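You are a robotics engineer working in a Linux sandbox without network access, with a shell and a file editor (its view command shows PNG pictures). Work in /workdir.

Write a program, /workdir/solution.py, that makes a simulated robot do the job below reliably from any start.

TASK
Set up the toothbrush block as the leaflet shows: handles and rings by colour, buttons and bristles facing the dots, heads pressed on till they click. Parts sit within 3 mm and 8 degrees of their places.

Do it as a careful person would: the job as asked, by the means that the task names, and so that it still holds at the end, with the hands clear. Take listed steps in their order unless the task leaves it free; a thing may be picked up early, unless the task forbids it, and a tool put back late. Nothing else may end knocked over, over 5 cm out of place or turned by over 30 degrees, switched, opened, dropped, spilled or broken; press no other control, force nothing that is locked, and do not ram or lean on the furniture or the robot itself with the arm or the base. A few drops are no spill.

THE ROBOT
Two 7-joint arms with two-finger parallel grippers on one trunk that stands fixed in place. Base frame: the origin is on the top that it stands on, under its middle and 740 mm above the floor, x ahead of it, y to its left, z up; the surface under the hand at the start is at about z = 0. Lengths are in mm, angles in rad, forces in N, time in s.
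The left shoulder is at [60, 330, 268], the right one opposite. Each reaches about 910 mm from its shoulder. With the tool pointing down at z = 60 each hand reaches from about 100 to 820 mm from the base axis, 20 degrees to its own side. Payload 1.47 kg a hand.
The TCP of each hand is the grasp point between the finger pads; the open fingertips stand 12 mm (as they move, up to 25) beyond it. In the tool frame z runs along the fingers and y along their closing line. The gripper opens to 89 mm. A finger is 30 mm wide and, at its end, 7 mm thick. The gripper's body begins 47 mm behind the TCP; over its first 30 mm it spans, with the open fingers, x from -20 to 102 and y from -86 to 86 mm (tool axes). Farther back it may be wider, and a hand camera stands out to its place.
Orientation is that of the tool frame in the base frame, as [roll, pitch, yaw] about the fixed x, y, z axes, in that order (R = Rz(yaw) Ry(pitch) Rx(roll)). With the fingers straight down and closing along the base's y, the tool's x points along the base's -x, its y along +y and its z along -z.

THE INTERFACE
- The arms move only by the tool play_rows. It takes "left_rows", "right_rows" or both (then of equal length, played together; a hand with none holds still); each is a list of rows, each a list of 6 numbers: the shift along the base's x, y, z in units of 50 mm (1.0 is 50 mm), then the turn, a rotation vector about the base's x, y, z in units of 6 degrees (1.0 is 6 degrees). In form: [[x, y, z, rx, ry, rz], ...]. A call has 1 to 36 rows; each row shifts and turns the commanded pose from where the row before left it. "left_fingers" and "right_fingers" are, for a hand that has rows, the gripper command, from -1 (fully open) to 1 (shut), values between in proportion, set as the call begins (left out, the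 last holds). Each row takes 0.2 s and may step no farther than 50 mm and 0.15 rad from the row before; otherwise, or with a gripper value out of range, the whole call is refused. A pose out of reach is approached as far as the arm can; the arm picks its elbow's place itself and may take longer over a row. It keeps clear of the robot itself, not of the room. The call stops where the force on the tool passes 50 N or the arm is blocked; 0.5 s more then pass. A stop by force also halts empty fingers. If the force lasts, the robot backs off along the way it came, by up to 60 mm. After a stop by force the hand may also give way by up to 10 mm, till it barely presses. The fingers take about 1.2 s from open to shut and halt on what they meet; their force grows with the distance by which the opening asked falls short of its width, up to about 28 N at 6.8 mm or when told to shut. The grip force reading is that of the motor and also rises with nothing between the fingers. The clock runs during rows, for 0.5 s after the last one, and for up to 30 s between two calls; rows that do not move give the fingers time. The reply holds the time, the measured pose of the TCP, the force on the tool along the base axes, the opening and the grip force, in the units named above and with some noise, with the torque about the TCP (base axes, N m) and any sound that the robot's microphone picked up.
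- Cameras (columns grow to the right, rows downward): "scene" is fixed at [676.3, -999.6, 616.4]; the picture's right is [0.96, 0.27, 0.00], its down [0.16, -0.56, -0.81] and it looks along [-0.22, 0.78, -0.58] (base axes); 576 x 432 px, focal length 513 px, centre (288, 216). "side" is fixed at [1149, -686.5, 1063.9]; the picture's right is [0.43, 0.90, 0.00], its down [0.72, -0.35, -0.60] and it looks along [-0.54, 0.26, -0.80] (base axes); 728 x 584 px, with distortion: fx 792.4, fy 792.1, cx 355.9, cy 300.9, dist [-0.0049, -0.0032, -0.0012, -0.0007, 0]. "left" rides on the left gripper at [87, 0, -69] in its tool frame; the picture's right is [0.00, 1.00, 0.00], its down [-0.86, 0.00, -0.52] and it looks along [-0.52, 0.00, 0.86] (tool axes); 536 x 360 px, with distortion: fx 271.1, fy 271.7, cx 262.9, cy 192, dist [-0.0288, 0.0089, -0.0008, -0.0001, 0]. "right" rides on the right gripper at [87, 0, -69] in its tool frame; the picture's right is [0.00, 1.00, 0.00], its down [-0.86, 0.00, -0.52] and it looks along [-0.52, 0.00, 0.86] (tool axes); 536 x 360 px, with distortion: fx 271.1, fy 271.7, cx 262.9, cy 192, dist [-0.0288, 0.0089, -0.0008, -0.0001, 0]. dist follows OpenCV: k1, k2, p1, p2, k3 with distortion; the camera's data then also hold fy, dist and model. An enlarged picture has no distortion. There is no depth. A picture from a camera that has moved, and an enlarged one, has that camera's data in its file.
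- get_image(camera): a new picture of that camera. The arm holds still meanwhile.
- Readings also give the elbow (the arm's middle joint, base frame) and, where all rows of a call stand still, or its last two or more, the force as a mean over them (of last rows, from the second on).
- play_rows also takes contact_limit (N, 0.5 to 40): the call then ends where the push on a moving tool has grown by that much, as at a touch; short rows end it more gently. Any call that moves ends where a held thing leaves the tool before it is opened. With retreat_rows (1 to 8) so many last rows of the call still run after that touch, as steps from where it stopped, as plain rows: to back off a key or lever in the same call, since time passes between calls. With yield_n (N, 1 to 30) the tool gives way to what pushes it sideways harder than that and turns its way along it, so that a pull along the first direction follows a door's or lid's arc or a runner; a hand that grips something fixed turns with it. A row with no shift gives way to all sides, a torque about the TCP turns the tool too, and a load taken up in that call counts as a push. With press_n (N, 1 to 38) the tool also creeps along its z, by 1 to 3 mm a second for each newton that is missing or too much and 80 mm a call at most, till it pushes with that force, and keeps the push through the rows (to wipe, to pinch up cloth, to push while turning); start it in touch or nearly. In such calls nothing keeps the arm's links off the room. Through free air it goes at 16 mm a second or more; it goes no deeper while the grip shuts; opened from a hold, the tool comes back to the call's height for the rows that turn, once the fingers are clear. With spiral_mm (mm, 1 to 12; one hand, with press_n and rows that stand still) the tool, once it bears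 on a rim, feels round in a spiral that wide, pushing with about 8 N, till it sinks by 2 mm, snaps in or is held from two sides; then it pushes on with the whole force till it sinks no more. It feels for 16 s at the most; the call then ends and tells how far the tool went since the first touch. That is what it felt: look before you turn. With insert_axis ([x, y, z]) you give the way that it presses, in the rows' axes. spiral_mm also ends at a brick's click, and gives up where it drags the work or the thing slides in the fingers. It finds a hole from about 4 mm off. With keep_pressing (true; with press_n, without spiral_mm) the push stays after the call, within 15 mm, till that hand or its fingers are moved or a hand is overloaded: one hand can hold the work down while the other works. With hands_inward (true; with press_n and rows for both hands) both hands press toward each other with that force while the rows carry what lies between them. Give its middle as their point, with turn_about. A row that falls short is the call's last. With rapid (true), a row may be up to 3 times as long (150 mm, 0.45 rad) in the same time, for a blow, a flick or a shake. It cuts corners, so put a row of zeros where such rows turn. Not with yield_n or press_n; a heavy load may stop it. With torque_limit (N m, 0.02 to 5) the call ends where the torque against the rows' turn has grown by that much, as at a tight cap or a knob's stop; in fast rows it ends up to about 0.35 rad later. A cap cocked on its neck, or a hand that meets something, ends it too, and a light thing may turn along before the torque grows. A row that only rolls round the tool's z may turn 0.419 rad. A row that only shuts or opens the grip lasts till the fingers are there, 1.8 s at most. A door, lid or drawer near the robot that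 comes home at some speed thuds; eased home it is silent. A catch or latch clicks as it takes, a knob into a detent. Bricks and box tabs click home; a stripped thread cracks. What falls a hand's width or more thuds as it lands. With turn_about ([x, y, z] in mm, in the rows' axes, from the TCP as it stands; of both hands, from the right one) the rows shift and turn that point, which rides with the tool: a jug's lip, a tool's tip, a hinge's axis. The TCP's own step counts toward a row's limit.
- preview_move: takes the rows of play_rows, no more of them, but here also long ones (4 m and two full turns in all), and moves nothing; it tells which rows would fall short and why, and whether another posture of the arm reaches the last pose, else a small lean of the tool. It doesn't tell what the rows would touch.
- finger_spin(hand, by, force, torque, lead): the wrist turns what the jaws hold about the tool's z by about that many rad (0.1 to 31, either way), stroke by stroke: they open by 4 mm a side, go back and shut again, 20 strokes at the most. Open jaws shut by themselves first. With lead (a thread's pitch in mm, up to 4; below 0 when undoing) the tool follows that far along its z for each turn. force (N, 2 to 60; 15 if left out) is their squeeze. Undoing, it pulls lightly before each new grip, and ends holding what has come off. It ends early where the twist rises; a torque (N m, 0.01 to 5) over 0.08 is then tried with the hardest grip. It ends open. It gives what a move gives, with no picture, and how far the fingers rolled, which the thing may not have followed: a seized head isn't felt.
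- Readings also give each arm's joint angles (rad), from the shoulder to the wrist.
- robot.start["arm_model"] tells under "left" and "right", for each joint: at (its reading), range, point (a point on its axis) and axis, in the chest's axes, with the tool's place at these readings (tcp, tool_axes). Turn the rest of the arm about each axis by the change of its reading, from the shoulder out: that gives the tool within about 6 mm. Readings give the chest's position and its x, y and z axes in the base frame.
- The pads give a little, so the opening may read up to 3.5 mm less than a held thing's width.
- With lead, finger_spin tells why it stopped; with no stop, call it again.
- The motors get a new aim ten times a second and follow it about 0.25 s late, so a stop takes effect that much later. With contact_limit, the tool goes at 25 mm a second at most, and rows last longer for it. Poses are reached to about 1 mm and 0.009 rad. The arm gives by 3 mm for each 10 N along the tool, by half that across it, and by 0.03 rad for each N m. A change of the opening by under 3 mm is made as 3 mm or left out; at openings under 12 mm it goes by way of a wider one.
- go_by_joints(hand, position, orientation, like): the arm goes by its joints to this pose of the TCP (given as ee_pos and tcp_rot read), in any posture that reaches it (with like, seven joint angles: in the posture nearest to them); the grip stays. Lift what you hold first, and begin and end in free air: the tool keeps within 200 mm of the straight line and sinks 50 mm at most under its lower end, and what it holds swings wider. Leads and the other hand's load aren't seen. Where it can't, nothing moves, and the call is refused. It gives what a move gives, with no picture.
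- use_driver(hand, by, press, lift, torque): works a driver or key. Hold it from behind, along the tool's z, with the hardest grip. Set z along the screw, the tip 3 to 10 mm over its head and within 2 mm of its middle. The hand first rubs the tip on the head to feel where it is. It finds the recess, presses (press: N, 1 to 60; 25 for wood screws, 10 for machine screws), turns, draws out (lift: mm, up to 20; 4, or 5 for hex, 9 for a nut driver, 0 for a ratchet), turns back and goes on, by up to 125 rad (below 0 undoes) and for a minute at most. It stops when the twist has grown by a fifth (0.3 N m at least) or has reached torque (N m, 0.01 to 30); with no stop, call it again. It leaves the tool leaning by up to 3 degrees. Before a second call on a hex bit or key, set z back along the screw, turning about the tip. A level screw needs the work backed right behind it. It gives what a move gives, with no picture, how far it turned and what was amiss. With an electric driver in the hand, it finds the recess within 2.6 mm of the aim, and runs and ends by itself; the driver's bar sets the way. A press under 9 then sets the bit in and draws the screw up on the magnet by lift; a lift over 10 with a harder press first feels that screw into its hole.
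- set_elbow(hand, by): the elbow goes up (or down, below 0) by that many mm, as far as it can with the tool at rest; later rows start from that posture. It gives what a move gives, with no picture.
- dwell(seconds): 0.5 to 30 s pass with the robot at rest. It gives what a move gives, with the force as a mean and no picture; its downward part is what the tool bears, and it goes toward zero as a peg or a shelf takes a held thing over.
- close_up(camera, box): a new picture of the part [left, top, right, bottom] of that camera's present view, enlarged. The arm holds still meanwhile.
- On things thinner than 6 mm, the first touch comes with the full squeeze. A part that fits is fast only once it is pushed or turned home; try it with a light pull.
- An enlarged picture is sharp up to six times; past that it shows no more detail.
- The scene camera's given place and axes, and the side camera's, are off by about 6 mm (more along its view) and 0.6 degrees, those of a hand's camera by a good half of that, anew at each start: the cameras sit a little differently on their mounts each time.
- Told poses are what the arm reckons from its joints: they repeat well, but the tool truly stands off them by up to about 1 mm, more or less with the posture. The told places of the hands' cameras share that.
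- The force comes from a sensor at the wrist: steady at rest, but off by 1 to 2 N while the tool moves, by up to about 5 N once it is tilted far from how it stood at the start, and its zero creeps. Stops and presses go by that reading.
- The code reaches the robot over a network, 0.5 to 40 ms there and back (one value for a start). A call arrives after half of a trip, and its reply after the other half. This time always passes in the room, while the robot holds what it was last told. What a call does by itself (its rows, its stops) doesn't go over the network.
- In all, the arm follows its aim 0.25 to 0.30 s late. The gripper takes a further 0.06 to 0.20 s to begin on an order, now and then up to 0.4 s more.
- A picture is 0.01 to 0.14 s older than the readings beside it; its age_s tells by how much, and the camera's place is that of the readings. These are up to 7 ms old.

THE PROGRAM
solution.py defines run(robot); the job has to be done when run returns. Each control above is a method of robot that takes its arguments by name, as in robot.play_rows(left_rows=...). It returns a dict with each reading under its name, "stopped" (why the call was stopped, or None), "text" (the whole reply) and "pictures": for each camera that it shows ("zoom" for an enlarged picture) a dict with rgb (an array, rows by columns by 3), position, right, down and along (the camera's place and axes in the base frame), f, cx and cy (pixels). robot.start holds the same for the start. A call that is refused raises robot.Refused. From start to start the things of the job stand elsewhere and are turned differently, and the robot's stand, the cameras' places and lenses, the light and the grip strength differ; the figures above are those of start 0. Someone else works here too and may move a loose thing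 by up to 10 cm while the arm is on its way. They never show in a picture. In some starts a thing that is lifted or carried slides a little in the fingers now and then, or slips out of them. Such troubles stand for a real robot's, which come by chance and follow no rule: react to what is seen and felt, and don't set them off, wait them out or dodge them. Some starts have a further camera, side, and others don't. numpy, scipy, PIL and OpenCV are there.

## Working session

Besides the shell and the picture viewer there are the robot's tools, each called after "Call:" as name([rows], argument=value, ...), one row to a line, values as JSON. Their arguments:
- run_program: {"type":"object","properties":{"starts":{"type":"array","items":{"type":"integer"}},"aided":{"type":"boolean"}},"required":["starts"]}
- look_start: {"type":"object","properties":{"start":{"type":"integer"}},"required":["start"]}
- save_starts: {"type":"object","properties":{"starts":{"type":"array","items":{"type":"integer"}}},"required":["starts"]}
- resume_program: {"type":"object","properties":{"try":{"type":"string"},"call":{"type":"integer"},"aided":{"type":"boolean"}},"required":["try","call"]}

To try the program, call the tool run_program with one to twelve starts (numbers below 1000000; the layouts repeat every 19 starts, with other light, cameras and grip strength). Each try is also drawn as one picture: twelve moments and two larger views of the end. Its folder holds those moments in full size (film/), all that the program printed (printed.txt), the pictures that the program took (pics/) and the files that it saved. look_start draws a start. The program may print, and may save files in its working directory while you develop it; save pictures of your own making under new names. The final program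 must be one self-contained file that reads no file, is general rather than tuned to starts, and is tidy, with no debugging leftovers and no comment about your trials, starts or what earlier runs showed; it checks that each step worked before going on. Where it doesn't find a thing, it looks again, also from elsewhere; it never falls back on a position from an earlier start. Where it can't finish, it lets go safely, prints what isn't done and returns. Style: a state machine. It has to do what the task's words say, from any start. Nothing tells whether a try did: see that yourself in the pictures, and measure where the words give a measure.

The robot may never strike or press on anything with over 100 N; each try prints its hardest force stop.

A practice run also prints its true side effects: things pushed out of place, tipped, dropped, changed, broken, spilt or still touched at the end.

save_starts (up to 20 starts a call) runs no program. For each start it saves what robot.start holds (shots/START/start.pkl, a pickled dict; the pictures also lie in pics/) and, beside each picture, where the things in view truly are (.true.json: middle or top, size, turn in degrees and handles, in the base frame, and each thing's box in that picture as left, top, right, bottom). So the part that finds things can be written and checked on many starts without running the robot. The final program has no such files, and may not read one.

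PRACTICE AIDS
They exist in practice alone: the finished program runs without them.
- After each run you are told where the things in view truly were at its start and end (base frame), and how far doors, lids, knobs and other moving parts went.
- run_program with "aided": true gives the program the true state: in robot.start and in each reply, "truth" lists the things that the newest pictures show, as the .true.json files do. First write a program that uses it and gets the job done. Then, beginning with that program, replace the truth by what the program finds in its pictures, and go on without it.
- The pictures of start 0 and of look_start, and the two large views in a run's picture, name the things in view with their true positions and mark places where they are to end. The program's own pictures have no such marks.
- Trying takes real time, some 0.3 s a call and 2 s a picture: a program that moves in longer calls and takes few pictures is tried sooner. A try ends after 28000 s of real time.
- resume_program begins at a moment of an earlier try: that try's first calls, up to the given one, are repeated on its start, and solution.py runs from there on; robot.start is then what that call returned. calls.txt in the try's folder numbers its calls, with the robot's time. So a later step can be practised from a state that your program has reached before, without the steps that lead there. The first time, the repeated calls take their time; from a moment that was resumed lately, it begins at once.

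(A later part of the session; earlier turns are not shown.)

View /workdir/pics/m.png

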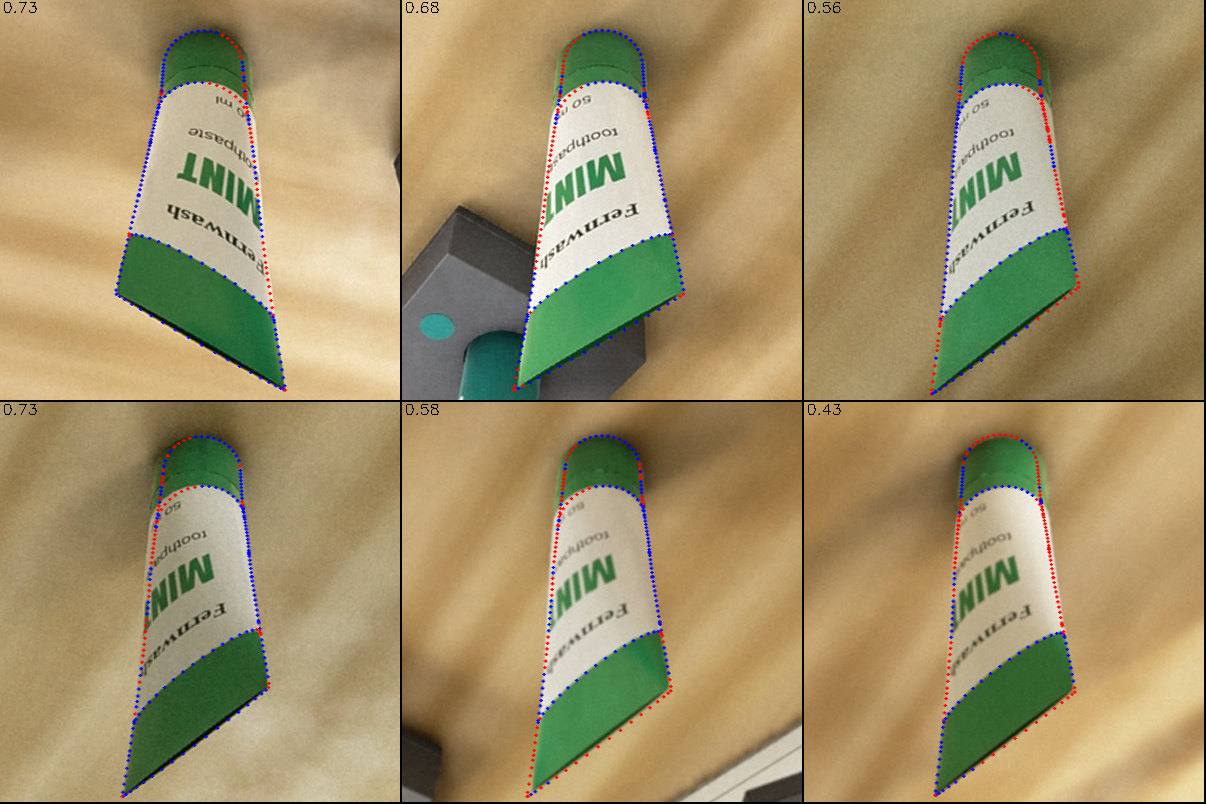

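```bash
cd /workdir && ls && wc -l src/* && cat build.sh && cat src/a_head.py src/b_shapes.py
```

```text
build.sh
cases
dev.py
dg.py
ed.py
mkcases.py
mont.py
o27.pkl
o34.pkl
o38.pkl
ok.py
pics
pr.sh
rect.py
replay.py
ring7.npy
runs
s1.txt
s2.txt
shots
sim.py
solution.py
src
src_016
src_023
src_025
src_029
src_030
start0
stress.py
t1.py
t10.py
t11.py
t12.py
t13.py
t14.py
t2.py
t20.py
t21.py
t22.py
t23.py
t24.py
t25.py
t26.py
t27.py
t28.py
t29.py
t3.py
t30.py
t31.py
t32.py
t33.py
t34.py
t35.py
t36.py
t37.py
t38.py
t4.py
t5.py
t6.py
t7.py
t8.py
t9.py
tab.py
truth.py
x_cfg.py
x_dev.py
x_drop.py
x_exp.py
x_survey.py
xbase.py
  160 src/a_head.py
  278 src/b_shapes.py
  401 src/c_vision.py
  251 src/d_motion.py
  227 src/e_eyes.py
  180 src/f_plan.py
  411 src/g_job.py
 1908 total
cd /workdir; cat src/[a-y]_*.py $1 > solution.py; python3 -c "import solution"
"""Sets up the toothbrush block: handles, rings, heads, covers, tube and beaker, in that order.

Lengths are in mm, angles in rad, poses are 4 x 4 matrices in the base frame.  A part's own frame
has its origin in the middle of its foot, z along its axis and -y toward its button or bristles.
"""
import enum
import functools
import itertools
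import time
from dataclasses import dataclass, replace

import cv2
import numpy as np
from scipy.linalg import block_diag
from scipy.optimize import least_squares
from scipy.sparse.csgraph import dijkstra
from scipy.spatial.transform import Rotation

HANDS = ("left", "right")
DEG = np.pi / 180
UP = np.array([0.0, 0.0, 1.0])


class Setback(Exception):
    """A step did not work and has to be taken up afresh."""


class Lost(Setback):
    """A thing is not where it was thought to be."""

    def __init__(self, thing):
        super().__init__(f"the {thing.name} is not where it was expected")
        self.thing = thing


# --------------------------------------------------------------------------- poses

def frame(shift=(0, 0, 0), turn=(0, 0, 0)):
    pose = np.eye(4)
    pose[:3, :3] = cv2.Rodrigues(np.array(turn, float))[0]
    pose[:3, 3] = shift
    return pose


def upright(x, y, z=0.0, yaw=0.0):
    return frame((x, y, z), (0, 0, yaw))


def inverse(pose):
    return np.linalg.inv(pose)


def apply(pose, points):
    return np.asarray(points, float) @ pose[:3, :3].T + pose[:3, 3]


def shifted(pose, by):
    moved = np.array(pose)
    moved[..., :3, 3] += by
    return moved


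def raised(pose, by):
    return shifted(pose, by * UP)


def spun(pose, by):
    return pose @ frame(turn=by * UP)


def turn_between(start, end):
    """The rotation vector, in base axes, that turns one pose's axes into the other's."""
    return Rotation.from_matrix(end[..., :3, :3] @ np.swapaxes(start[..., :3, :3], -1, -2)).as_rotvec()


def yaw_of(pose):
    return np.arctan2(pose[1, 0] - pose[0, 1], pose[0, 0] + pose[1, 1])


def azimuth_of(vectors):
    return np.arctan2(vectors[..., 1], vectors[..., 0])


def tilt_of(pose):
    return np.arccos(np.clip(pose[2, 2], -1, 1))


def wrapped(angle, period=2 * np.pi):
    return (angle + period / 2) % period - period / 2


def length(vectors):
    return np.linalg.norm(vectors, axis=-1)


def unit(vectors):
    return vectors / np.maximum(length(vectors), 1e-9)[..., None]


def tool_down(azimuth, lean=0.0):
    """Fingers down with the camera toward the azimuth; a lean above 0 raises the camera's side."""
    return frame(turn=(0, 0, azimuth)) @ frame(turn=(np.pi, 0, 0)) @ frame(turn=(0, lean, 0))


# --------------------------------------------------------------------------- kinematics

class Chain:
    """One arm's kinematics, for many postures at once."""

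    def __init__(self, model, chest):
        self.zero = np.array(model["at"])
        self.low, self.high = np.array(model["range"]).T
        self.points = apply(chest, model["point"])
        self.axes = unit(np.array(model["axis"]) @ chest[:3, :3].T)
        self.cross = np.array([np.cross(np.eye(3), axis) for axis in self.axes])
        tool = frame(model["tcp"], Rotation.from_matrix(np.array(model["tool_axes"]).T).as_rotvec())
        self.tool = chest @ tool
        self.shoulder = self.points[1]

    def forward(self, joints):
        """Tool poses, joint places and joint axes for postures (n, 7)."""
        angles = np.atleast_2d(joints) - self.zero
        link = np.tile(np.eye(4), (len(angles), 1, 1))
        step = link.copy()
        points, axes = [], []
        for point, axis, cross, angle in zip(self.points, self.axes, self.cross, angles.T[:, :, None, None]):
            points.append(link[:, :3, :3] @ point + link[:, :3, 3])
            axes.append(link[:, :3, :3] @ axis)
            step[:, :3, :3] = np.eye(3) + np.sin(angle) * cross + (1 - np.cos(angle)) * (cross @ cross)
            step[:, :3, 3] = point - step[:, :3, :3] @ point
            link = link @ step
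        return link @ self.tool, np.stack(points, 1), np.stack(axes, 1)

    def elbow_up(self, poses):
        """Rough postures with the elbow up, to start the solver from."""
        way = poses[:, :3, 3] - 247 * poses[:, :3, 2] - self.shoulder
        joints = np.tile([0.0, 0.0, 0.0, 1.9, 0.0, np.pi - 1.9, 0.0], (len(poses), 1))
        joints[:, 0] = np.arctan2(way[:, 1], way[:, 0]) * np.sign(self.axes[0, 2])
        tools, _, axes = self.forward(joints)
        joints[:, 6] = np.sum(turn_between(tools, poses) * axes[:, 6], axis=1)
        return joints

    def solve(self, poses, seed=None):
        """Postures for tool poses (n, 4, 4), and which of them are sound and clear of the joints' ends."""
        joints = self.elbow_up(poses) if seed is None else np.array(np.broadcast_to(seed, (len(poses), 7)))
        free = [0, 1, 3, 4, 5, 6]
        unsolved = np.arange(len(poses))
        for _ in range(25):
            tools, points, axes = self.forward(joints[unsolved])
            miss = np.hstack([(poses[unsolved, :3, 3] - tools[:, :3, 3]) / 300, turn_between(tools, poses[unsolved])])
            slope = np.concatenate([np.cross(axes, tools[:, None, :3, 3] - points) / 300, axes], 2)[:, free]
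            step = np.linalg.solve(slope @ slope.transpose(0, 2, 1) + 1e-3 * np.eye(6), slope @ miss[..., None])[..., 0]
            joints[unsolved[:, None], free] += step / np.maximum(1, 2.5 * np.abs(step).max(1))[:, None]
            unsolved = unsolved[length(miss) > 2e-3]
            if not len(unsolved):
                break
        joints[:, ::2] = wrapped(joints[:, ::2])
        sound = np.all((joints > self.low + 0.1) & (joints < self.high - 0.1), axis=1)
        sound[unsolved] = False
        return joints, sound


# --------------------------------------------------------------------------- shapes

@dataclass
class Solid:
    """A box, or a cylinder about its own z, swollen by a pad."""
    pose: np.ndarray
    half: tuple
    round: bool = False
    pad: float = 0.0

    def at(self, pose):
        return Solid(pose @ self.pose, self.half, self.round, self.pad)

    def local(self, points):
        return (points - self.pose[:3, 3]) @ self.pose[:3, :3]

    def distance(self, points):
        x, y, z = np.moveaxis(np.abs(self.local(points)), -1, 0)
        if self.round:
            x, y = np.hypot(x, y), np.zeros_like(y)
        over = np.array([x - self.half[0], y - self.half[1], z - self.half[2]])
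        return np.sqrt((np.maximum(over, 0) ** 2).sum(0)) + np.minimum(over.max(0), 0) - self.pad

    def hides(self, eyes, points):
        """Whether the sight lines from eyes to points pass through the solid's box."""
        start, end = self.local(eyes), self.local(points)
        half = (np.array(self.half) + 0.8 * self.pad) * ((0.85, 0.85, 1) if self.round else 1)
        first, second = (-half - start) / (end - start + 1e-9), (half - start) / (end - start + 1e-9)
        return np.maximum(np.minimum(first, second).max(-1), 0) < np.minimum(np.maximum(first, second).min(-1), 0.995)


def box(xs, ys, zs):
    spans = np.array([xs, ys, zs], float)
    return Solid(frame(spans.mean(1)), tuple(np.abs(spans[:, 1] - spans[:, 0]) / 2))


def post(radius, low, high, x=0.0, y=0.0):
    return Solid(frame((x, y, (low + high) / 2)), (radius, radius, (high - low) / 2), True)


def circle(radius, z, count, x=0.0, y=0.0):
    angles = (np.arange(count) + 0.5) * 2 * np.pi / count
    return np.column_stack([x + radius * np.cos(angles), y + radius * np.sin(angles), np.full(count, z)])


def polygon(corners, z, step):
    corners = np.array([(x, y, z) for x, y in corners], float)
    return np.vstack([np.linspace(a, b, round(length(b - a) / step), endpoint=False)
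                      for a, b in zip(corners, np.roll(corners, -1, 0))])


def rectangle(xs, ys, z, step):
    return polygon([(xs[0], ys[0]), (xs[1], ys[0]), (xs[1], ys[1]), (xs[0], ys[1])], z, step)


class Patch:
    """A flat patch on a thing's face, given by its border counterclockwise.

    An edge is four vectors: its middle, its way, and the normals of the two faces that meet in it.
    The paint names what sets the inside off from its surroundings in a picture.
    """

    def __init__(self, paint, border, pose=np.eye(4)):
        start, end, normal = apply(pose, border), apply(pose, np.roll(border, -1, 0)), pose[:3, 2]
        outward = 0.01 * unit(np.cross(end - start, normal))
        self.paint = paint
        self.edges = np.stack([(start + end) / 2, end - start, outward + normal, outward - normal], 1)


class Body:
    """A stack of round or oval sections (z, radius in x[, radius in y]) about the z of a pose."""

    def __init__(self, paint, sections, pose=np.eye(4), sides=40, bore=0.0):
        self.paint, self.to_own, self.bore = paint, inverse(pose), bore
        self.sections = rows = np.array([(row[1], row[-1], row[0]) for row in sections], float)
        ends = rows[[0, -1]] * (0.01, 0.01, 1)
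        between = [np.linspace(a, b, 1 + int(length(b - a) / 2.5), endpoint=False) for a, b in zip(rows, rows[1:])]
        net = apply(pose, np.vstack([ends[:1], *between, rows[-1:], ends[1:]])[:, None] * circle(1, 1, sides))
        after = np.roll(net, -1, 1)
        faces = unit(np.cross(after[1:] - net[:-1], net[1:] - after[:-1]))
        around = np.stack([(net + after)[1:-1] / 2, (after - net)[1:-1], faces[:-1], faces[1:]], 2)
        along = np.stack([(net[1:] + net[:-1]) / 2, net[1:] - net[:-1], faces, np.roll(faces, 1, 1)], 2)[1:-1]
        self.edges = np.vstack([around.reshape(-1, 4, 3), along.reshape(-1, 4, 3)])

    def encloses(self, points):
        x, y, z = np.moveaxis(apply(self.to_own, points), -1, 0)
        a, b = (np.maximum(np.interp(z, self.sections[:, 2], self.sections[:, i], 0, 0) - 0.1, 1e-6) for i in (0, 1))
        return ((x / a) ** 2 + (y / b) ** 2 < 1) & (np.hypot(x, y) >= self.bore)


@dataclass
class Hold:
    """A way to take a part: a point of its axis lies between the pads."""
    height: float       # of that point
    width: float        # of the part there
    depth: float        # from the fingertips to that point
    offset: float = 0   # of that point along the tool's x
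    side: float = None  # the one azimuth, with its opposite, that the tool's x may have
    play: float = 9     # by which the fingers stand wider than the part on their way to it

    @property
    def opening(self):
        return self.width + self.play

    def grips(self, azimuths, lean):
        """Tool poses in the part's frame."""
        back = frame((-self.offset, 0, self.depth - fingertips(self.width)))
        return np.array([raised(tool_down(azimuth, lean), self.height) @ back for azimuth in azimuths])


@dataclass(eq=False)
class Kind:
    """A sort of thing: its shape, its looks, and where the fingers take it."""
    solids: list
    pieces: list
    mark: tuple = ()        # a paint, and a point that always shows it
    grain: float = 4.0      # the step of a search for it
    period: float = 0.0     # the turn about its axis after which it looks the same; 0 for any
    holds: tuple = ()       # the best one first
    lead: float = 0.0       # the way it goes down into or over its seat

    def __post_init__(self):
        self.edges = np.vstack([piece.edges for piece in self.pieces])
        self.owners = np.repeat(np.arange(len(self.pieces)), [len(piece.edges) for piece in self.pieces])
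        self.flat = np.array([isinstance(piece, Patch) for piece in self.pieces])[self.owners]
        self.sharp = np.sum(self.edges[:, 2] * self.edges[:, 3], 1) < 0.8
        self.height = self.edges[:, 0, 2].max()
        self.radius = length(self.edges[:, 0, :2]).max()
        diagonals = np.array(list(itertools.product((-1, 1), repeat=3)))
        self.corners = self.edges[(self.edges[:, 0] @ diagonals.T).argmax(0), 0]

    def showing(self, eye):
        """The edges that show from an eye in the thing's frame, and which of them bound its outline."""
        facing = np.einsum("ij,ikj->ki", unit(eye - self.edges[:, 0]), self.edges[:, 2:])
        bounding = np.where(self.flat, facing[0] > 0.2, facing[0] * facing[1] < 0)
        chosen = np.flatnonzero(bounding | self.sharp & (facing.min(0) > 0.1))
        middles = self.edges[chosen, :1]
        rays = middles + np.geomspace(0.6, 160, 40)[:, None] * unit(eye - middles)
        for piece in self.pieces:
            if isinstance(piece, Body):
                clear = ~piece.encloses(rays).any(1)
                chosen, rays = chosen[clear], rays[clear]
        return chosen, bounding[chosen]

    def balls(self):
        """Spheres (x, y, z, radius) that fill the thing roughly."""
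        rows = []
        for solid in self.solids:
            radius, reach = solid.half[0], max(solid.half[2] - solid.half[0], 0)
            heights = np.linspace(-reach, reach, 2 + int(reach / 5))
            rows += [(*(solid.pose[:3, 3] + z * UP), radius) for z in heights]
        return np.array(rows)


HOLES = {"teal": (-98, 14.2), "pink": (-36, 14.2), "tube": (22, 15.7), "beaker": (88, 28.0)}    # x and radius
BLOCK_TOP, HOLE_FLOOR, RACK_TOP = 30.0, 7.0, 10.0
FRONT = frame(turn=(np.pi / 2, 0, 0))                           # z toward a part's front
SHEET = frame((0, -96, 3), (62 * DEG, 0, 0))                    # the leaflet's face, y up the page
FULL_TURN = 2 * np.pi

BLOCK = Kind([box((-128, 128), (-42, 42), (0, BLOCK_TOP))],
             [Patch("grey", rectangle((-128, 128), (-42, 42), BLOCK_TOP, 6)),
              *(Patch("dark", circle(radius, BLOCK_TOP, 36, x)) for x, radius in HOLES.values()),
              *(Patch(colour, circle(6, BLOCK_TOP, 24, HOLES[colour][0], -28)) for colour in ("teal", "pink"))],
             mark=("grey", (-7, 0, BLOCK_TOP)), grain=6, period=FULL_TURN)
RACK = Kind([box((-25, 175), (-25, 25), (0, RACK_TOP))] + [post(5, 0, 26, x) for x in (0, 50, 100, 150)],
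            [Patch("light", rectangle((-25, 175), (-25, 25), RACK_TOP, 4))], period=FULL_TURN)
LEAFLET = Kind([box((-220, 220), (-8, 305), (-130, 8)).at(SHEET)],
               [Patch("cool", rectangle((-210, 210), (0, 299), 0, 25), SHEET),
                Patch("dark", rectangle((8, 191), (16, 77), 0, 5), SHEET),
                Patch("light", circle(19, 0, 20, 162, 46), SHEET),
                Patch("dark", polygon([(-195, 219), (-118, 202), (-106, 220), (-180, 236)], 0, 6), SHEET)],
               mark=("grey", apply(SHEET, (52, 62, 0))), grain=8, period=FULL_TURN)
BUTTON = Body("plain", [(13.15, 4.95), (14.1, 4.55)], raised(FRONT, 88), 24)
HANDLE = Kind([post(13.5, 0, 132), post(4, 132, 158)],
              [Body("own", [(0, 12.2), (1.6, 13.5), (50, 13.55), (80, 13.4), (100, 13.1), (118, 12.2), (132, 10.4)]),
               Body("plain", [(132, 4.55), (137.5, 4.55)], sides=12),
               Body("plain", [(137.5, 2.2), (156, 2.2), (158, 1.2)], sides=10), BUTTON],
              mark=("own", (0, 0, 115)), period=FULL_TURN, lead=23,
              holds=[Hold(100, 26.5, 10), Hold(108, 26, 10), Hold(85, 27, 8, 6), Hold(85, 27, 8, -6),
                     Hold(62, 27, 8), Hold(42, 27, 8)])
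RING = Kind([post(10, 0, 6)],
            [Body("own", [(0, 9.3), (0.7, 10), (5.3, 10), (6, 9.3)], bore=6.2),
             Patch("dark", circle(4.9, 5.2, 24)), Patch("dark", circle(4.9, 0.8, 24)[::-1])],
            mark=("own", (7, 0, 6)), grain=2.5, lead=26,
            holds=[Hold(3, 20, 5), Hold(3, 20, 1.7),
                   *(Hold(4.3, 20, 1.7, offset, play=5) for offset in (6, -6, 10, -10, 12, -12))])
HEAD = Kind([post(7.5, 0, 55), post(9, 55, 69, y=-3)],
            [Body("cool", [(0, 7.3), (12, 7.4), (41, 3.5), (56, 3.0)], sides=32),
             Body("cool", [(-2.6, 6.5), (2.6, 6.5)], raised(FRONT, 62.2), 28),
             *(Body(paint, [(2.6, 1.4), (9.6, 1.4)], spun(raised(FRONT, 62.2), i * np.pi / 4) @ frame((4.25, 0, 0)), 6)
               for i, paint in enumerate(["cool", "blue"] * 4))],
            mark=("cool", (0, 0, 62)), grain=3, period=FULL_TURN, lead=7,
            holds=[Hold(9, 15, 5, play=20), *(Hold(20, 14, 3.5, offset, play=21) for offset in (10, -10)),
                   Hold(35, 12, 5, play=23)])
COVER = Kind([post(13.5, 0, 36)], [Body("cool", [(0, 13.25), (33.5, 13.25), (36, 11)])],
             mark=("blue", (0, 0, 30)), holds=[Hold(22, 27, 9), Hold(22, 27, 8, 6), Hold(22, 27, 8, -6)], lead=34)
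TUBE = Kind([post(15, 0, 40), box((-19.5, 19.5), (-13, 13), (40, 85)), box((-23, 23), (-7, 7), (85, 130))],
            [Body("green", [(0, 13), (22, 13.1), (36, 14.2, 12.8)]),
             Body("cool", [(36, 14.2, 12.8), (54, 16, 11.8), (109, 21.2, 3.9)]),
             Body("green", [(109, 21.2, 3.9), (130, 23, 0.6)])],
            mark=("green", (0, 0, 122)), period=np.pi, lead=23,
            holds=[Hold(100, 12, 10, side=0), *(Hold(119, 7, 10, offset, side=0) for offset in (0, 12, -12)),
                   *(Hold(62, 33, 6, offset, side=np.pi / 2, play=21) for offset in (8, -8))])
BEAKER = Kind([post(29.5, 0, 85)],
              [Body("any", [(0, 26.5), (85, 29.6)], sides=48), Patch("dark", circle(27.1, 85, 72))],
              mark=("any", (0, 0, 85)), grain=3, holds=[Hold(78, 59, 12), Hold(62, 58, 12), Hold(40, 56, 10)], lead=23)


@dataclass(eq=False)
class Thing:
    name: str
    kind: Kind
    colour: str = ""
    base: "Thing" = None        # what it goes in or on
    seat: np.ndarray = None     # its place in the frame of that
    pose: np.ndarray = None     # None while it is not known
    last_seen: np.ndarray = None
    maybe_seated: bool = False  # of one that is lost: its seat is the first place to look at
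    ghost: tuple = ()           # of one that is lost: the solids that may still be there
    lifted: bool = False
    done: bool = False
    clicked: bool = False
    attempts: int = 0

    def solids(self):
        return [] if self.pose is None else [solid.at(self.pose) for solid in self.kind.solids]

    def paint(self, name):
        return PAINTS.index(self.colour if name == "own" else name)

    def lowest(self, pose):
        return apply(pose, self.kind.edges[::3, 0])[:, 2].min()

    def goal(self):
        return self.base.pose @ self.seat

    def corners(self):
        return apply(self.pose, self.kind.corners)

    def middle(self):
        return apply(self.pose, UP * self.kind.height / 2)


# --------------------------------------------------------------------------- the robot's own shape

FULL_OPENING, PALM = 89.0, 46.5
LENS = frame((86.73, 0.3, -69), (0, -0.5443, 0)) @ frame(turn=(0, 0, np.pi / 2))     # a hand's camera in its tool frame
POLE = [post(56, 0, 42), post(46, 42, 80), box((-120, 78), (-28, 28), (79, 102)), post(22, 100, 120, -85),
        post(20, 0, 900).at(frame((0, 0, 95), (0, -0.2, 0)))]
BODY_BALLS = np.array(
    [(x, y, -59, 12.5) for x in (-10, 4, 18) for y in range(-40, 41, 16)]
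    + [(3, y, -85, 32) for y in (-22, 0, 22)] + [(0, y, -118, 37) for y in (-17, 17)]
    + [(-43, y, z, 17) for y in (-8, 8) for z in (-93, -109)]
    + [(93, 0, -83, 23), (50, 0, -115, 12), (65, 0, -105, 12), (78, 0, -95, 12)]
    + [(0, 0, z, 52) for z in (-170, -215, -255)])


def fingertips(opening):
    """How far the fingertips stand beyond the TCP."""
    return np.sqrt(55 ** 2 - (opening / 2 - 9) ** 2) - 30


def finger_balls(opening):
    y, z = opening / 2, fingertips(opening)
    one = np.array([(x, y + 3.5, z - back, 3.5) for x in (-12.5, -6, 0, 6, 12.5) for back in (3.5, 9)]
                   + [(x, y + 7, z - back, 7) for x in (-9, 0, 9) for back in (17, 27, 37)]
                   + [(x, y + 11.5, z - 47, 8.5) for x in (-7, 7)]
                   + [(0, y + 20, z - 55, 11), (0, y + 28, z - 62, 11), (0, y + 41, z - 72, 12)])
    return np.vstack([one, one * (1, -1, 1, 1)])


def finger_solids(opening):
    y, z = opening / 2, fingertips(opening)
    spans = (((0, 7.5), (z - 10, z + 0.5)), ((0, 15), (z - 41, z - 10)), ((3, 50), (z - 75, z - 41)))
    return [box((-16.5, 16.5), side * (y + np.array(ys)), zs) for side in (-1, 1) for ys, zs in spans]
```

```bash
cd /workdir && cat src/c_vision.py
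```

```text
# --------------------------------------------------------------------------- pictures

PAINTS = ("teal", "pink", "green", "blue", "grey", "cool", "plain", "dark", "light", "any")


def ramp(values, none, full):
    return np.clip((values - none) / (full - none), 0, 1)


class View:
    """A picture without distortion, with its camera's pose and the solids of the hand that shows in it."""

    def __init__(self, picture, mount=np.eye(4), opening=None):
        self.rgb = np.ascontiguousarray(picture["rgb"])
        self.focus = np.array([picture["f"], picture.get("fy", picture["f"])])
        self.centre = np.array([picture["cx"], picture["cy"]]) - 0.5
        self.size = np.array(self.rgb.shape[1::-1])
        if "dist" in picture:
            matrix = np.vstack([np.column_stack([np.diag(self.focus), self.centre]), UP])
            maps = cv2.initUndistortRectifyMap(matrix, np.array(picture["dist"], float), None, matrix,
                                               self.size.tolist(), cv2.CV_32FC1)
            self.rgb = cv2.remap(self.rgb, *maps, cv2.INTER_LINEAR, borderMode=cv2.BORDER_REPLICATE)
        axes = np.column_stack([picture[axis] for axis in ("right", "down", "along")])
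        self.told = frame(picture["position"], Rotation.from_matrix(axes).as_rotvec())
        self.pose = self.told @ mount
        self.tool = self.told @ inverse(LENS)
        self.fingers = [] if opening is None else [solid.at(self.tool) for solid in finger_solids(opening)]

    @property
    def eye(self):
        return self.pose[:3, 3]

    def project(self, points):
        seen = (points - self.eye) @ self.pose[:3, :3]
        return self.centre + self.focus * seen[..., :2] / np.maximum(seen[..., 2:], 1)

    def scale(self, point):
        """Pixels a millimetre."""
        return self.focus[0] / max((point - self.eye) @ self.pose[:3, 2], 30)

    def frames(self, pixels, border=3):
        return np.all((pixels > border) & (pixels < self.size - 1 - border), axis=-1)

    def sees(self, points, blockers=()):
        seen = self.frames(self.project(points))
        for solid in [*self.fingers, *blockers]:
            seen &= ~solid.hides(self.eye, points)
        return seen

    def in_front(self, blockers, point, radius):
        """Those of the solids that stand near the sight line to a point."""
        line = np.linspace(self.eye, point, 24)
        return [solid for solid in blockers if solid.distance(line).min() < radius + 15]

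    def tones(self):
        return cv2.GaussianBlur(np.log(self.rgb.astype(np.float32) + 25), (0, 0), 0.8)

    def paints(self):
        """One map for each of PAINTS; a step of 1 is a clear one, and above 0.5 a pixel may have that paint."""
        red, green, blue = np.moveaxis(np.log(cv2.GaussianBlur(self.rgb.astype(np.float32), (0, 0), 0.7) + 8), 2, 0)
        redder, yellower, warmth, light = red - green, green - blue, red - blue, (red + green + blue) / 3
        darker = (cv2.blur(light, (91, 91)) - light) / 0.3
        return np.dstack([
            ramp(-redder, -0.05, 0.3) * ramp(yellower + 0.5 * redder, 0.4, 0.15) * ramp(yellower, -0.1, -0.02),
            ramp(redder - yellower, 0.1, 0.3),
            ramp(-redder, 0.03, 0.2) * ramp(yellower + 0.35 * redder, -0.03, 0.06),
            ramp(-warmth, -0.14, 0.1) * ramp(redder, -0.6, -0.4),
            ramp(np.abs(warmth - 0.05), 0.4, 0.2) * ramp(np.percentile(red[::4, ::4], 75) - red, 0.1, 0.35),
            (0.48 - np.clip(warmth, -0.3, 0.8)) / 0.3,
            -np.abs(redder) / 0.3,
            0.5 + darker,
            0.5 - darker,
            light / 0.3]).astype(np.float32)

    def spots(self, pixels):
        """Rows and columns of the pixels nearest to these places."""
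        places = np.clip(np.rint(pixels), 0, self.size - 1).astype(int)
        return places[..., 1], places[..., 0]


class Outline:
    """The edges of a thing that a view would show if it had a given pose."""

    def __init__(self, thing, pose, view, blockers=None, most=400):
        kind = thing.kind
        chosen, bounding = kind.showing(apply(inverse(pose), view.eye))
        points = apply(pose, kind.edges[chosen, 0])
        kept = np.arange(len(chosen)) if blockers is None else np.flatnonzero(view.sees(points, blockers))
        self.share = len(kept) / max(len(chosen), 1)
        kept = kept[np.linspace(0, len(kept) - 1, min(most, len(kept))).astype(int)]
        edges = kind.edges[chosen[kept]] @ pose[:3, :3].T
        self.view, self.points, self.bounding = view, points[kept], bounding[kept]
        self.owners = kind.owners[chosen[kept]]
        self.paints = np.array([thing.paint(piece.paint) for piece in kind.pieces])[self.owners]
        self.scale = view.scale(apply(pose, UP * kind.height / 2))
        self.pixels = view.project(self.points)
        across = unit(view.project(self.points + 0.1 * edges[:, 1]) - self.pixels)[:, ::-1] * (1, -1)
        outward = view.project(self.points + 0.1 * (edges[:, 2] + edges[:, 3])) - self.pixels
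        self.normals = across * np.where(np.sum(across * outward, 1) < 0, -1, 1)[:, None]

    def slopes(self, ways, pivot):
        """Pixels that each edge moves along its normal when the thing moves in each of the ways."""
        moves = ways[:, None, :3] + np.cross(ways[:, None, 3:], self.points - pivot)
        return 100 * np.sum((self.view.project(self.points + 0.01 * moves) - self.pixels) * self.normals, 2).T

    def support(self, slack, shifts=np.zeros((1, 3))):
        """How well the picture bears out each edge (-1 to 1) within a slack in mm, for each shift of the thing."""
        view, reach = self.view, self.normals * max(1.6, slack * self.scale)
        pixels = view.project(self.points + shifts[:, None])
        inside, outside = view.spots(pixels - reach), view.spots(pixels + reach)
        painted = np.clip(view.paints[(*inside, self.paints)] - view.paints[(*outside, self.paints)], -1, 1)
        painted = np.where(self.paints == PAINTS.index("any"), np.abs(painted), painted)
        contrast = np.minimum(np.abs(view.tones[inside] - view.tones[outside]).sum(-1) / 0.4, 1)
        return np.where(self.bounding, 0.75 * painted + 0.25 * contrast, 0.4 * contrast) * view.frames(pixels)

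    def offsets(self, slack):
        """Pixels along each edge's normal to the nearest clear step in the picture, and how clear that is."""
        if not len(self.points):
            return np.zeros((2, 0))
        reach = max(2.0, slack * self.scale)
        steps = np.arange(-np.ceil(reach) - 2, np.ceil(reach) + 2.1, 0.5)
        places = (self.pixels[:, None] + steps[:, None] * self.normals[:, None]).astype(np.float32)
        along = (self.normals[:, None, ::-1] * (1.5, -1.5)).astype(np.float32)
        tones = sum(cv2.remap(self.view.tones, places + side * along, None, cv2.INTER_LINEAR,
                              borderMode=cv2.BORDER_REPLICATE) for side in (-1, 0, 1)) / 3
        slope = length(tones[:, 4:] - tones[:, :-4]) / 2
        before, here, after, steps = slope[:, :-2], slope[:, 1:-1], slope[:, 2:], steps[3:-3]
        paint = self.view.paints[(*self.view.spots(places), self.paints[:, None])]
        fitting = 1 + 2 * self.bounding[:, None] * np.clip(paint[:, :-6] - paint[:, 6:], 0, 1)
        worth = ((here >= before) & (here > after)) * fitting * np.sqrt(here) * np.exp(-0.7 * (steps / reach) ** 2)
        best = np.arange(len(worth)), worth.argmax(1)
        fine = 0.25 * (after[best] - before[best]) / np.maximum(2 * here[best] - before[best] - after[best], 1e-6)
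        return steps[best[1]] + np.clip(fine, -0.5, 0.5), ramp(here[best], 0.012, 0.05) * (worth[best] > 0)

    def hits(self):
        """How well each edge lies on one of the picture (0 to 1)."""
        offsets, clear = self.offsets(0.6)
        return clear * (np.abs(offsets) < max(1.0, 0.35 * self.scale))


# --------------------------------------------------------------------------- fitting shapes to pictures

@dataclass
class Fit:
    pose: np.ndarray
    sharp: float    # the share of the outline that lies on edges of the picture
    painted: float  # how well the colours agree
    share: float    # the share of the outline that is in sight
    evidence: float  # the count of edges that speak for the pose, less those against it
    weakest: float  # the least sharpness in any one view

    @property
    def worth(self):
        return self.sharp + self.painted


def freedom(shifts, turns=()):
    """Ways in which a pose may be off, as rows of shift and turn, each as long as that error is likely to be."""
    return np.array([(*shift, 0, 0, 0) for shift in shifts] + [(0, 0, 0, *turn) for turn in turns], float)


ON_TABLE = freedom([(10, 0, 0), (0, 10, 0), (0, 0, 0.3)], [(0, 0, 0.1)])
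TIPPING = freedom([(10, 0, 0), (0, 10, 0), (0, 0, 0.3)], 0.1 * np.eye(3))
ANY_WAY = freedom(10 * np.eye(3), 0.15 * np.eye(3))
WOBBLE = (1, 1, 4)      # by how much one view may disagree with the others, along its camera's axes


def nudged(pose, change, pivot):
    return frame(pivot + change[:3], change[3:]) @ frame(-pivot) @ pose


def grid(reach, step):
    """Level shifts that fill a square."""
    counts = np.arange(-round(reach / step), round(reach / step) + 1) * step
    return np.array([(x, y, 0.0) for x in counts for y in counts])


def outlines(thing, pose, views, blockers, most=400, biases=None):
    """A thing's outline in each view.  A bias is the shift by which one view disagrees with the others."""
    middle, radius = apply(pose, UP * thing.kind.height / 2), np.hypot(thing.kind.height / 2, thing.kind.radius)
    return [Outline(thing, shifted(pose, bias), view, view.in_front(blockers, middle, radius), most)
            for view, bias in zip(views, np.zeros((len(views), 3)) if biases is None else biases)]


def slide(thing, pose, views, blockers, reach):
    """The best pose among level shifts, from coarse to fine."""
    while reach > 1.2:
        step = max(reach / 7, 0.5)
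        shifts = grid(reach, step)
        support = np.hstack([line.support(step, shifts) for line in outlines(thing, pose, views, blockers, 150)])
        worth = support.sum(1) / max(support.shape[1], 1) - 0.02 * length(shifts) / reach
        pose, reach = shifted(pose, shifts[worth.argmax()]), 1.5 * step
    return pose


def fit(thing, pose, views, blockers=(), ways=ON_TABLE, reach=8.0, slacks=(2, 1.4, 1, 0.7, 0.45, 0.3)):
    """The better of the fits from the pose that is expected and from the likeliest one within reach."""
    likeliest = slide(thing, pose, views, blockers, reach)
    starts = [likeliest] + [pose] * bool(length((likeliest - pose)[:3, 3]) > 1)
    return max((refine(thing, start, views, blockers, ways, slacks) for start in starts), key=lambda seen: seen.evidence)


def refine(thing, pose, views, blockers, ways, slacks):
    """Draws a thing's outline onto the edges in the views.  Of several views, each may be a little off."""
    wobbles = np.array([(view.pose[:3, :3] * WOBBLE).T for view in views]) * (len(views) > 1)
    used = np.zeros(len(ways) + 3 * len(views))

    def drawn():
        return outlines(thing, pose, views, blockers, biases=(used[len(ways):].reshape(-1, 1, 3) @ wobbles)[:, 0])

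    for slack in slacks:
        lines, pivot = drawn(), apply(pose, UP * thing.kind.height / 2)
        slopes = np.hstack([np.vstack([line.slopes(ways, pivot) for line in lines]),
                            block_diag(*(line.slopes(freedom(wobble), pivot) for line, wobble in zip(lines, wobbles)))])
        offsets, clear = np.hstack([line.offsets(slack) for line in lines])
        spread = np.hstack([np.full(len(line.points), max(0.6, 0.3 * slack * line.scale)) for line in lines])
        change = np.zeros(len(used))
        for widen in (3, 2, 1, 1):
            weighted = slopes.T * 0.15 * clear / (1 + ((offsets - slopes @ change) / (widen * spread)) ** 2) ** 2
            change = np.linalg.solve(weighted @ slopes + np.eye(len(used)), weighted @ offsets - used)
        used += change
        pose = nudged(pose, change[:len(ways)] @ ways, pivot)
    return judge(pose, drawn())


def judge(pose, lines):
    sharp = np.array([line.hits() @ line.bounding for line in lines])
    counts = np.array([line.bounding.sum() for line in lines])
    painted = sum(np.maximum(line.support(1.0), line.support(2.6))[0] @ line.bounding for line in lines)
    count = max(counts.sum(), 12)
    return Fit(pose, sharp.sum() / count, painted / count, max(line.share for line in lines),
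               1.4 * sharp.sum() + 0.6 * painted - 0.9 * counts.sum(), ((sharp + 3) / (counts + 3)).min())


def fit_held(part, views, blockers, felt):
    """Fits a part between the pads.  It may have slid along its axis, unless its height has just been felt."""
    (ahead, across, _), axis = views[0].tool[:3, :3].T, part.pose[:3, 2]
    sliding = unit(np.cross(across, axis)) if felt else 3 * axis
    ways = freedom([sliding, across], [0.01 * across, 0.003 * ahead, 0.004 * axis])

    def agreement(seen):
        lines = outlines(part, seen.pose, views, blockers)
        telling = np.hstack([np.abs(line.slopes(ways[:1], 0)[:, 0]) / line.scale for line in lines])
        return (np.hstack([line.hits() for line in lines]) @ telling / max(telling.sum(), 1)
                + 0.5 * seen.worth - 0.015 * length((seen.pose - part.pose)[:3, 3]))

    slips = [slip for slip in range(-18, 7, 3) if abs(slip) <= (0 if felt else part.kind.height / 3)]
    return max((fit(part, shifted(part.pose, slip * axis), views, blockers, ways, 0) for slip in slips), key=agreement)


def attitudes(kind, pose, leaning):
    """Poses of a part that a coarse look cannot tell from this one."""
    middle = apply(pose, UP * kind.height / 2)
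    if kind is RING:
        tilts = range(18, 91, 18) if middle[2] < 2 * BLOCK_TOP else ()
        tips = [np.zeros(3)] + [tip for tilt in tilts for tip in circle(tilt * DEG, 0, 6 + tilt // 6)]
        return [frame(middle, tip) @ frame(-UP * kind.height / 2) for tip in tips]
    spins = [spun(pose, turn) for turn in np.arange(0, kind.period or DEG, 9 * DEG)]
    tips = circle(9 * DEG, 0, 8) @ pose[:3, :3].T if leaning else ()
    righted = [frame(middle - UP * kind.height / 2)] * (kind is COVER)
    return spins + righted + [nudged(pose, np.hstack([np.zeros(3), tip]), middle) for tip in tips]


def likely_attitudes(thing, pose, views, blockers, shifts, slack):
    """The first attitude and up to three unlike ones that the pictures bear out best, each with its best shift."""
    poses = np.array(attitudes(thing.kind, pose, leaning=len(views) > 1))
    counts = np.zeros((len(poses), len(shifts)))
    for row, turned in zip(counts, poses):
        for line in outlines(thing, turned, views, blockers):
            row += (line.support(slack, shifts) - 0.3) @ line.bounding
    chosen = []
    for index in np.argsort(-counts.max(1)):
        if all(length(turn_between(poses[other], poses[index])) > 25 * DEG for other in chosen):
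            chosen.append(index)
    return [shifted(poses[index], shifts[counts[index].argmax()]) for index in {0, *chosen[:3]}]


def recognise(thing, pose, views, blockers=(), ways=ON_TABLE, reach=10.0, expected=()):
    """Fits a part whose attitude is not yet known.  With several views, it may lie anywhere along the first one."""
    middle = apply(pose, UP * thing.kind.height / 2)
    blockers = [solid for solid in blockers if solid.distance(middle) > 0]
    wide = grid(reach, 2)
    if len(views) > 1:
        wide = np.vstack([grid(2, 2) + way * unit(middle - views[0].eye) for way in np.arange(-reach, reach + 1, 2)])
    fits = [fit(thing, start, views, blockers, ways, 4) for start in (pose, *expected)]
    for shifts, slack in ((wide, 2.0), (grid(1, 1), 1.0)):
        starts = likely_attitudes(thing, pose, views, blockers, shifts, slack)
        fits += [fit(thing, start, views, blockers, ways, 0) for start in starts]
        pose = max(fits, key=lambda seen: seen.evidence).pose
    if thing.kind is COVER and tilt_of(pose) > 45 * DEG:
        end_for_end = pose @ frame(UP * thing.kind.height, (np.pi, 0, 0))
        fits.append(fit(thing, end_for_end, views, blockers, ways, 0))
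    return max(fits, key=lambda seen: seen.evidence)


def find_button(handle, view, blockers):
    """How clearly and squarely one view shows a handle's button (up to 1), and the handle's pose turned to match."""
    ways = freedom(5 * view.pose[:3, :2].T, [*(0.02 * np.eye(3)), 0.1 * handle.pose[:3, 2]])
    pose = fit(handle, handle.pose, [view], blockers, ways[:-1], 0).pose
    square = spun(pose, azimuth_of(apply(inverse(pose), view.eye)) + np.pi / 2)

    def clearness(askew):
        line, = outlines(handle, spun(square, askew), [view], blockers, 2000)
        rim = line.bounding & (line.owners == HANDLE.pieces.index(BUTTON))
        return line.support(1.2)[0] @ rim / max(rim.sum(), 16)

    askew = max(np.arange(-72, 73, 6) * DEG, key=clearness)
    pose = fit(handle, spun(square, askew), [view], blockers, ways, 0).pose
    return clearness(askew) * np.cos(askew), spun(handle.pose, yaw_of(inverse(handle.pose) @ pose))


def search(thing, view, stances, blockers=(), most=3):
    """The likeliest poses of a thing in a whole picture.  A stance is a pose at the origin that it may have.

    An outline counts for more the better it is borne out on all of its sides, and for less
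    where a thing behind it may be what the picture shows.
    """
    kind, tile = thing.kind, 100.0
    cells = grid(tile / 2, kind.grain)
    tiles = grid(9 * tile, tile)
    tiles = tiles[(tiles[:, 0] >= -tile) & view.frames(view.project(tiles + UP * kind.height / 2), -60)]
    marked = view.paints[..., thing.paint(kind.mark[0])] > 0.5
    found = []
    for middle in tiles:
        spots, backed = {}, {}
        for stance in stances:
            mark = apply(stance, kind.mark[1])
            if (height := round(mark[2])) not in spots:
                pixels = view.project(middle + cells + UP * height)
                spots[height] = shifts = cells[marked[view.spots(pixels)] & view.frames(pixels)]
                if len(shifts):
                    rays = middle + shifts + UP * height - view.eye
                    seen, free = view.sees(view.eye + [rays, rays * view.eye[2] / (view.eye[2] - height)], blockers)
                    spots[height], backed[height] = shifts[seen], ~free[seen]
            if len(shifts := spots[height]):
                pose = shifted(stance, middle - mark * (1, 1, 0))
                line = Outline(thing, pose, view, most=70)
                sides = np.maximum(line.normals @ circle(1, 0, 8)[:, :2].T, 0) ** 2 * line.bounding[:, None]
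                support = line.support(0.8 * kind.grain, shifts) @ sides / np.maximum(sides.sum(0), 2)
                support = (support.mean(1) + support.min(1)) / 2 - 0.15 * backed[height]
                found.append((support.max(), shifted(pose, shifts[support.argmax()])))
    best = []
    for support, pose in sorted(found, key=lambda entry: -entry[0]):
        ends = apply(pose, [kind.mark[1], (0, 0, 0)])
        if support > 0.22 and all(length(ends - apply(other, [kind.mark[1], (0, 0, 0)])).max() > 20 for _, other in best):
            best.append((support, pose))
            if len(best) == most:
                break
    return best


def triangulate(part, near, views, blockers):
    """Fits a long part with the same paint at both ends, however it leans, near a place on the table; or gives None."""
    kind, found = part.kind, []
    bare = [(view.paints[..., part.paint(kind.mark[0])] < 0.5).astype(np.uint8) for view in views]
    maps = [cv2.distanceTransform(mask, cv2.DIST_L2, 3) / view.scale(near) for view, mask in zip(views, bare)]

    def painted(points, within):
        return np.array([off[view.spots(view.project(points))] <= within for view, off in zip(views, maps)])

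    spots = (near + grid(220, 4) + np.arange(2, 200, 4)[:, None, None] * UP).reshape(-1, 3)
    spots = spots[painted(spots, 2 * (kind is TUBE)).sum(0) > 1]
    spots = spots[np.sum(np.where(painted(spots, 2 * (kind is TUBE)), 1, -9) * [view.sees(spots, blockers) for view in views], 0) > 1]
    for tilt in np.arange(0, 180, 6) * DEG:
        for tip in circle(tilt, 0, 1 + int(60 * np.sin(tilt))):
            stance = frame(turn=tip) @ frame(np.negative(kind.mark[1]))
            feet = spots + apply(stance, 15 * UP)
            marks = spots[(painted(feet, 10).sum(0) > 1) & (feet[:, 2] > 5)]
            for spin in np.arange(0, np.pi, np.pi / (6 if kind is TUBE else 1)) if len(marks) else ():
                pose, shifts = shifted(spun(stance, spin), marks.mean(0)), marks - marks.mean(0)
                counts = sum((line.support(4, shifts) - 0.22) @ line.bounding * line.share
                             for line in outlines(part, pose, views, blockers, 80))
                found.append((counts.max(), shifted(pose, shifts[counts.argmax()])))
    fits = [fit(part, pose, views, blockers, ANY_WAY, 0, (9, 7, 5, 4, 3, 2, 1.4, 1))
            for _, pose in sorted(found, key=lambda entry: -entry[0])[:24]]
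    return max(fits, key=lambda seen: seen.evidence, default=None)


def standing(kind):
    step = min(2.2 * kind.grain / kind.radius, np.pi / 4) if kind.radius > 20 else FULL_TURN
    return [upright(0, 0, 0, yaw) for yaw in np.arange(0, kind.period or 1e-3, step)]


def fallen(kind):
    """The stances of a part that lies on its side."""
    centred, resting = frame(-UP * kind.height / 2), kind.solids[0].half[0]
    ways = circle(np.pi / 2, 0, 8 + int(1.6 * kind.height / kind.grain))
    return [spun(frame(UP * resting, way) @ centred, azimuth_of(way)) for way in ways]


def settled(part, pose):
    """A measured pose without the slight tilt and height that are only noise."""
    if tilt_of(pose) > (9 if part.kind is RING else 4) * DEG:
        return pose
    foot, goal = apply(pose, UP * part.kind.height / 2) - UP * part.kind.height / 2, part.goal()[:3, 3]
    levels = [goal[2]] if length(foot - goal) < 5 else [0, RACK_TOP, BLOCK_TOP]
    return upright(*foot[:2], next((z for z in levels if abs(foot[2] - z) < 2.5), foot[2]), yaw_of(pose))
```

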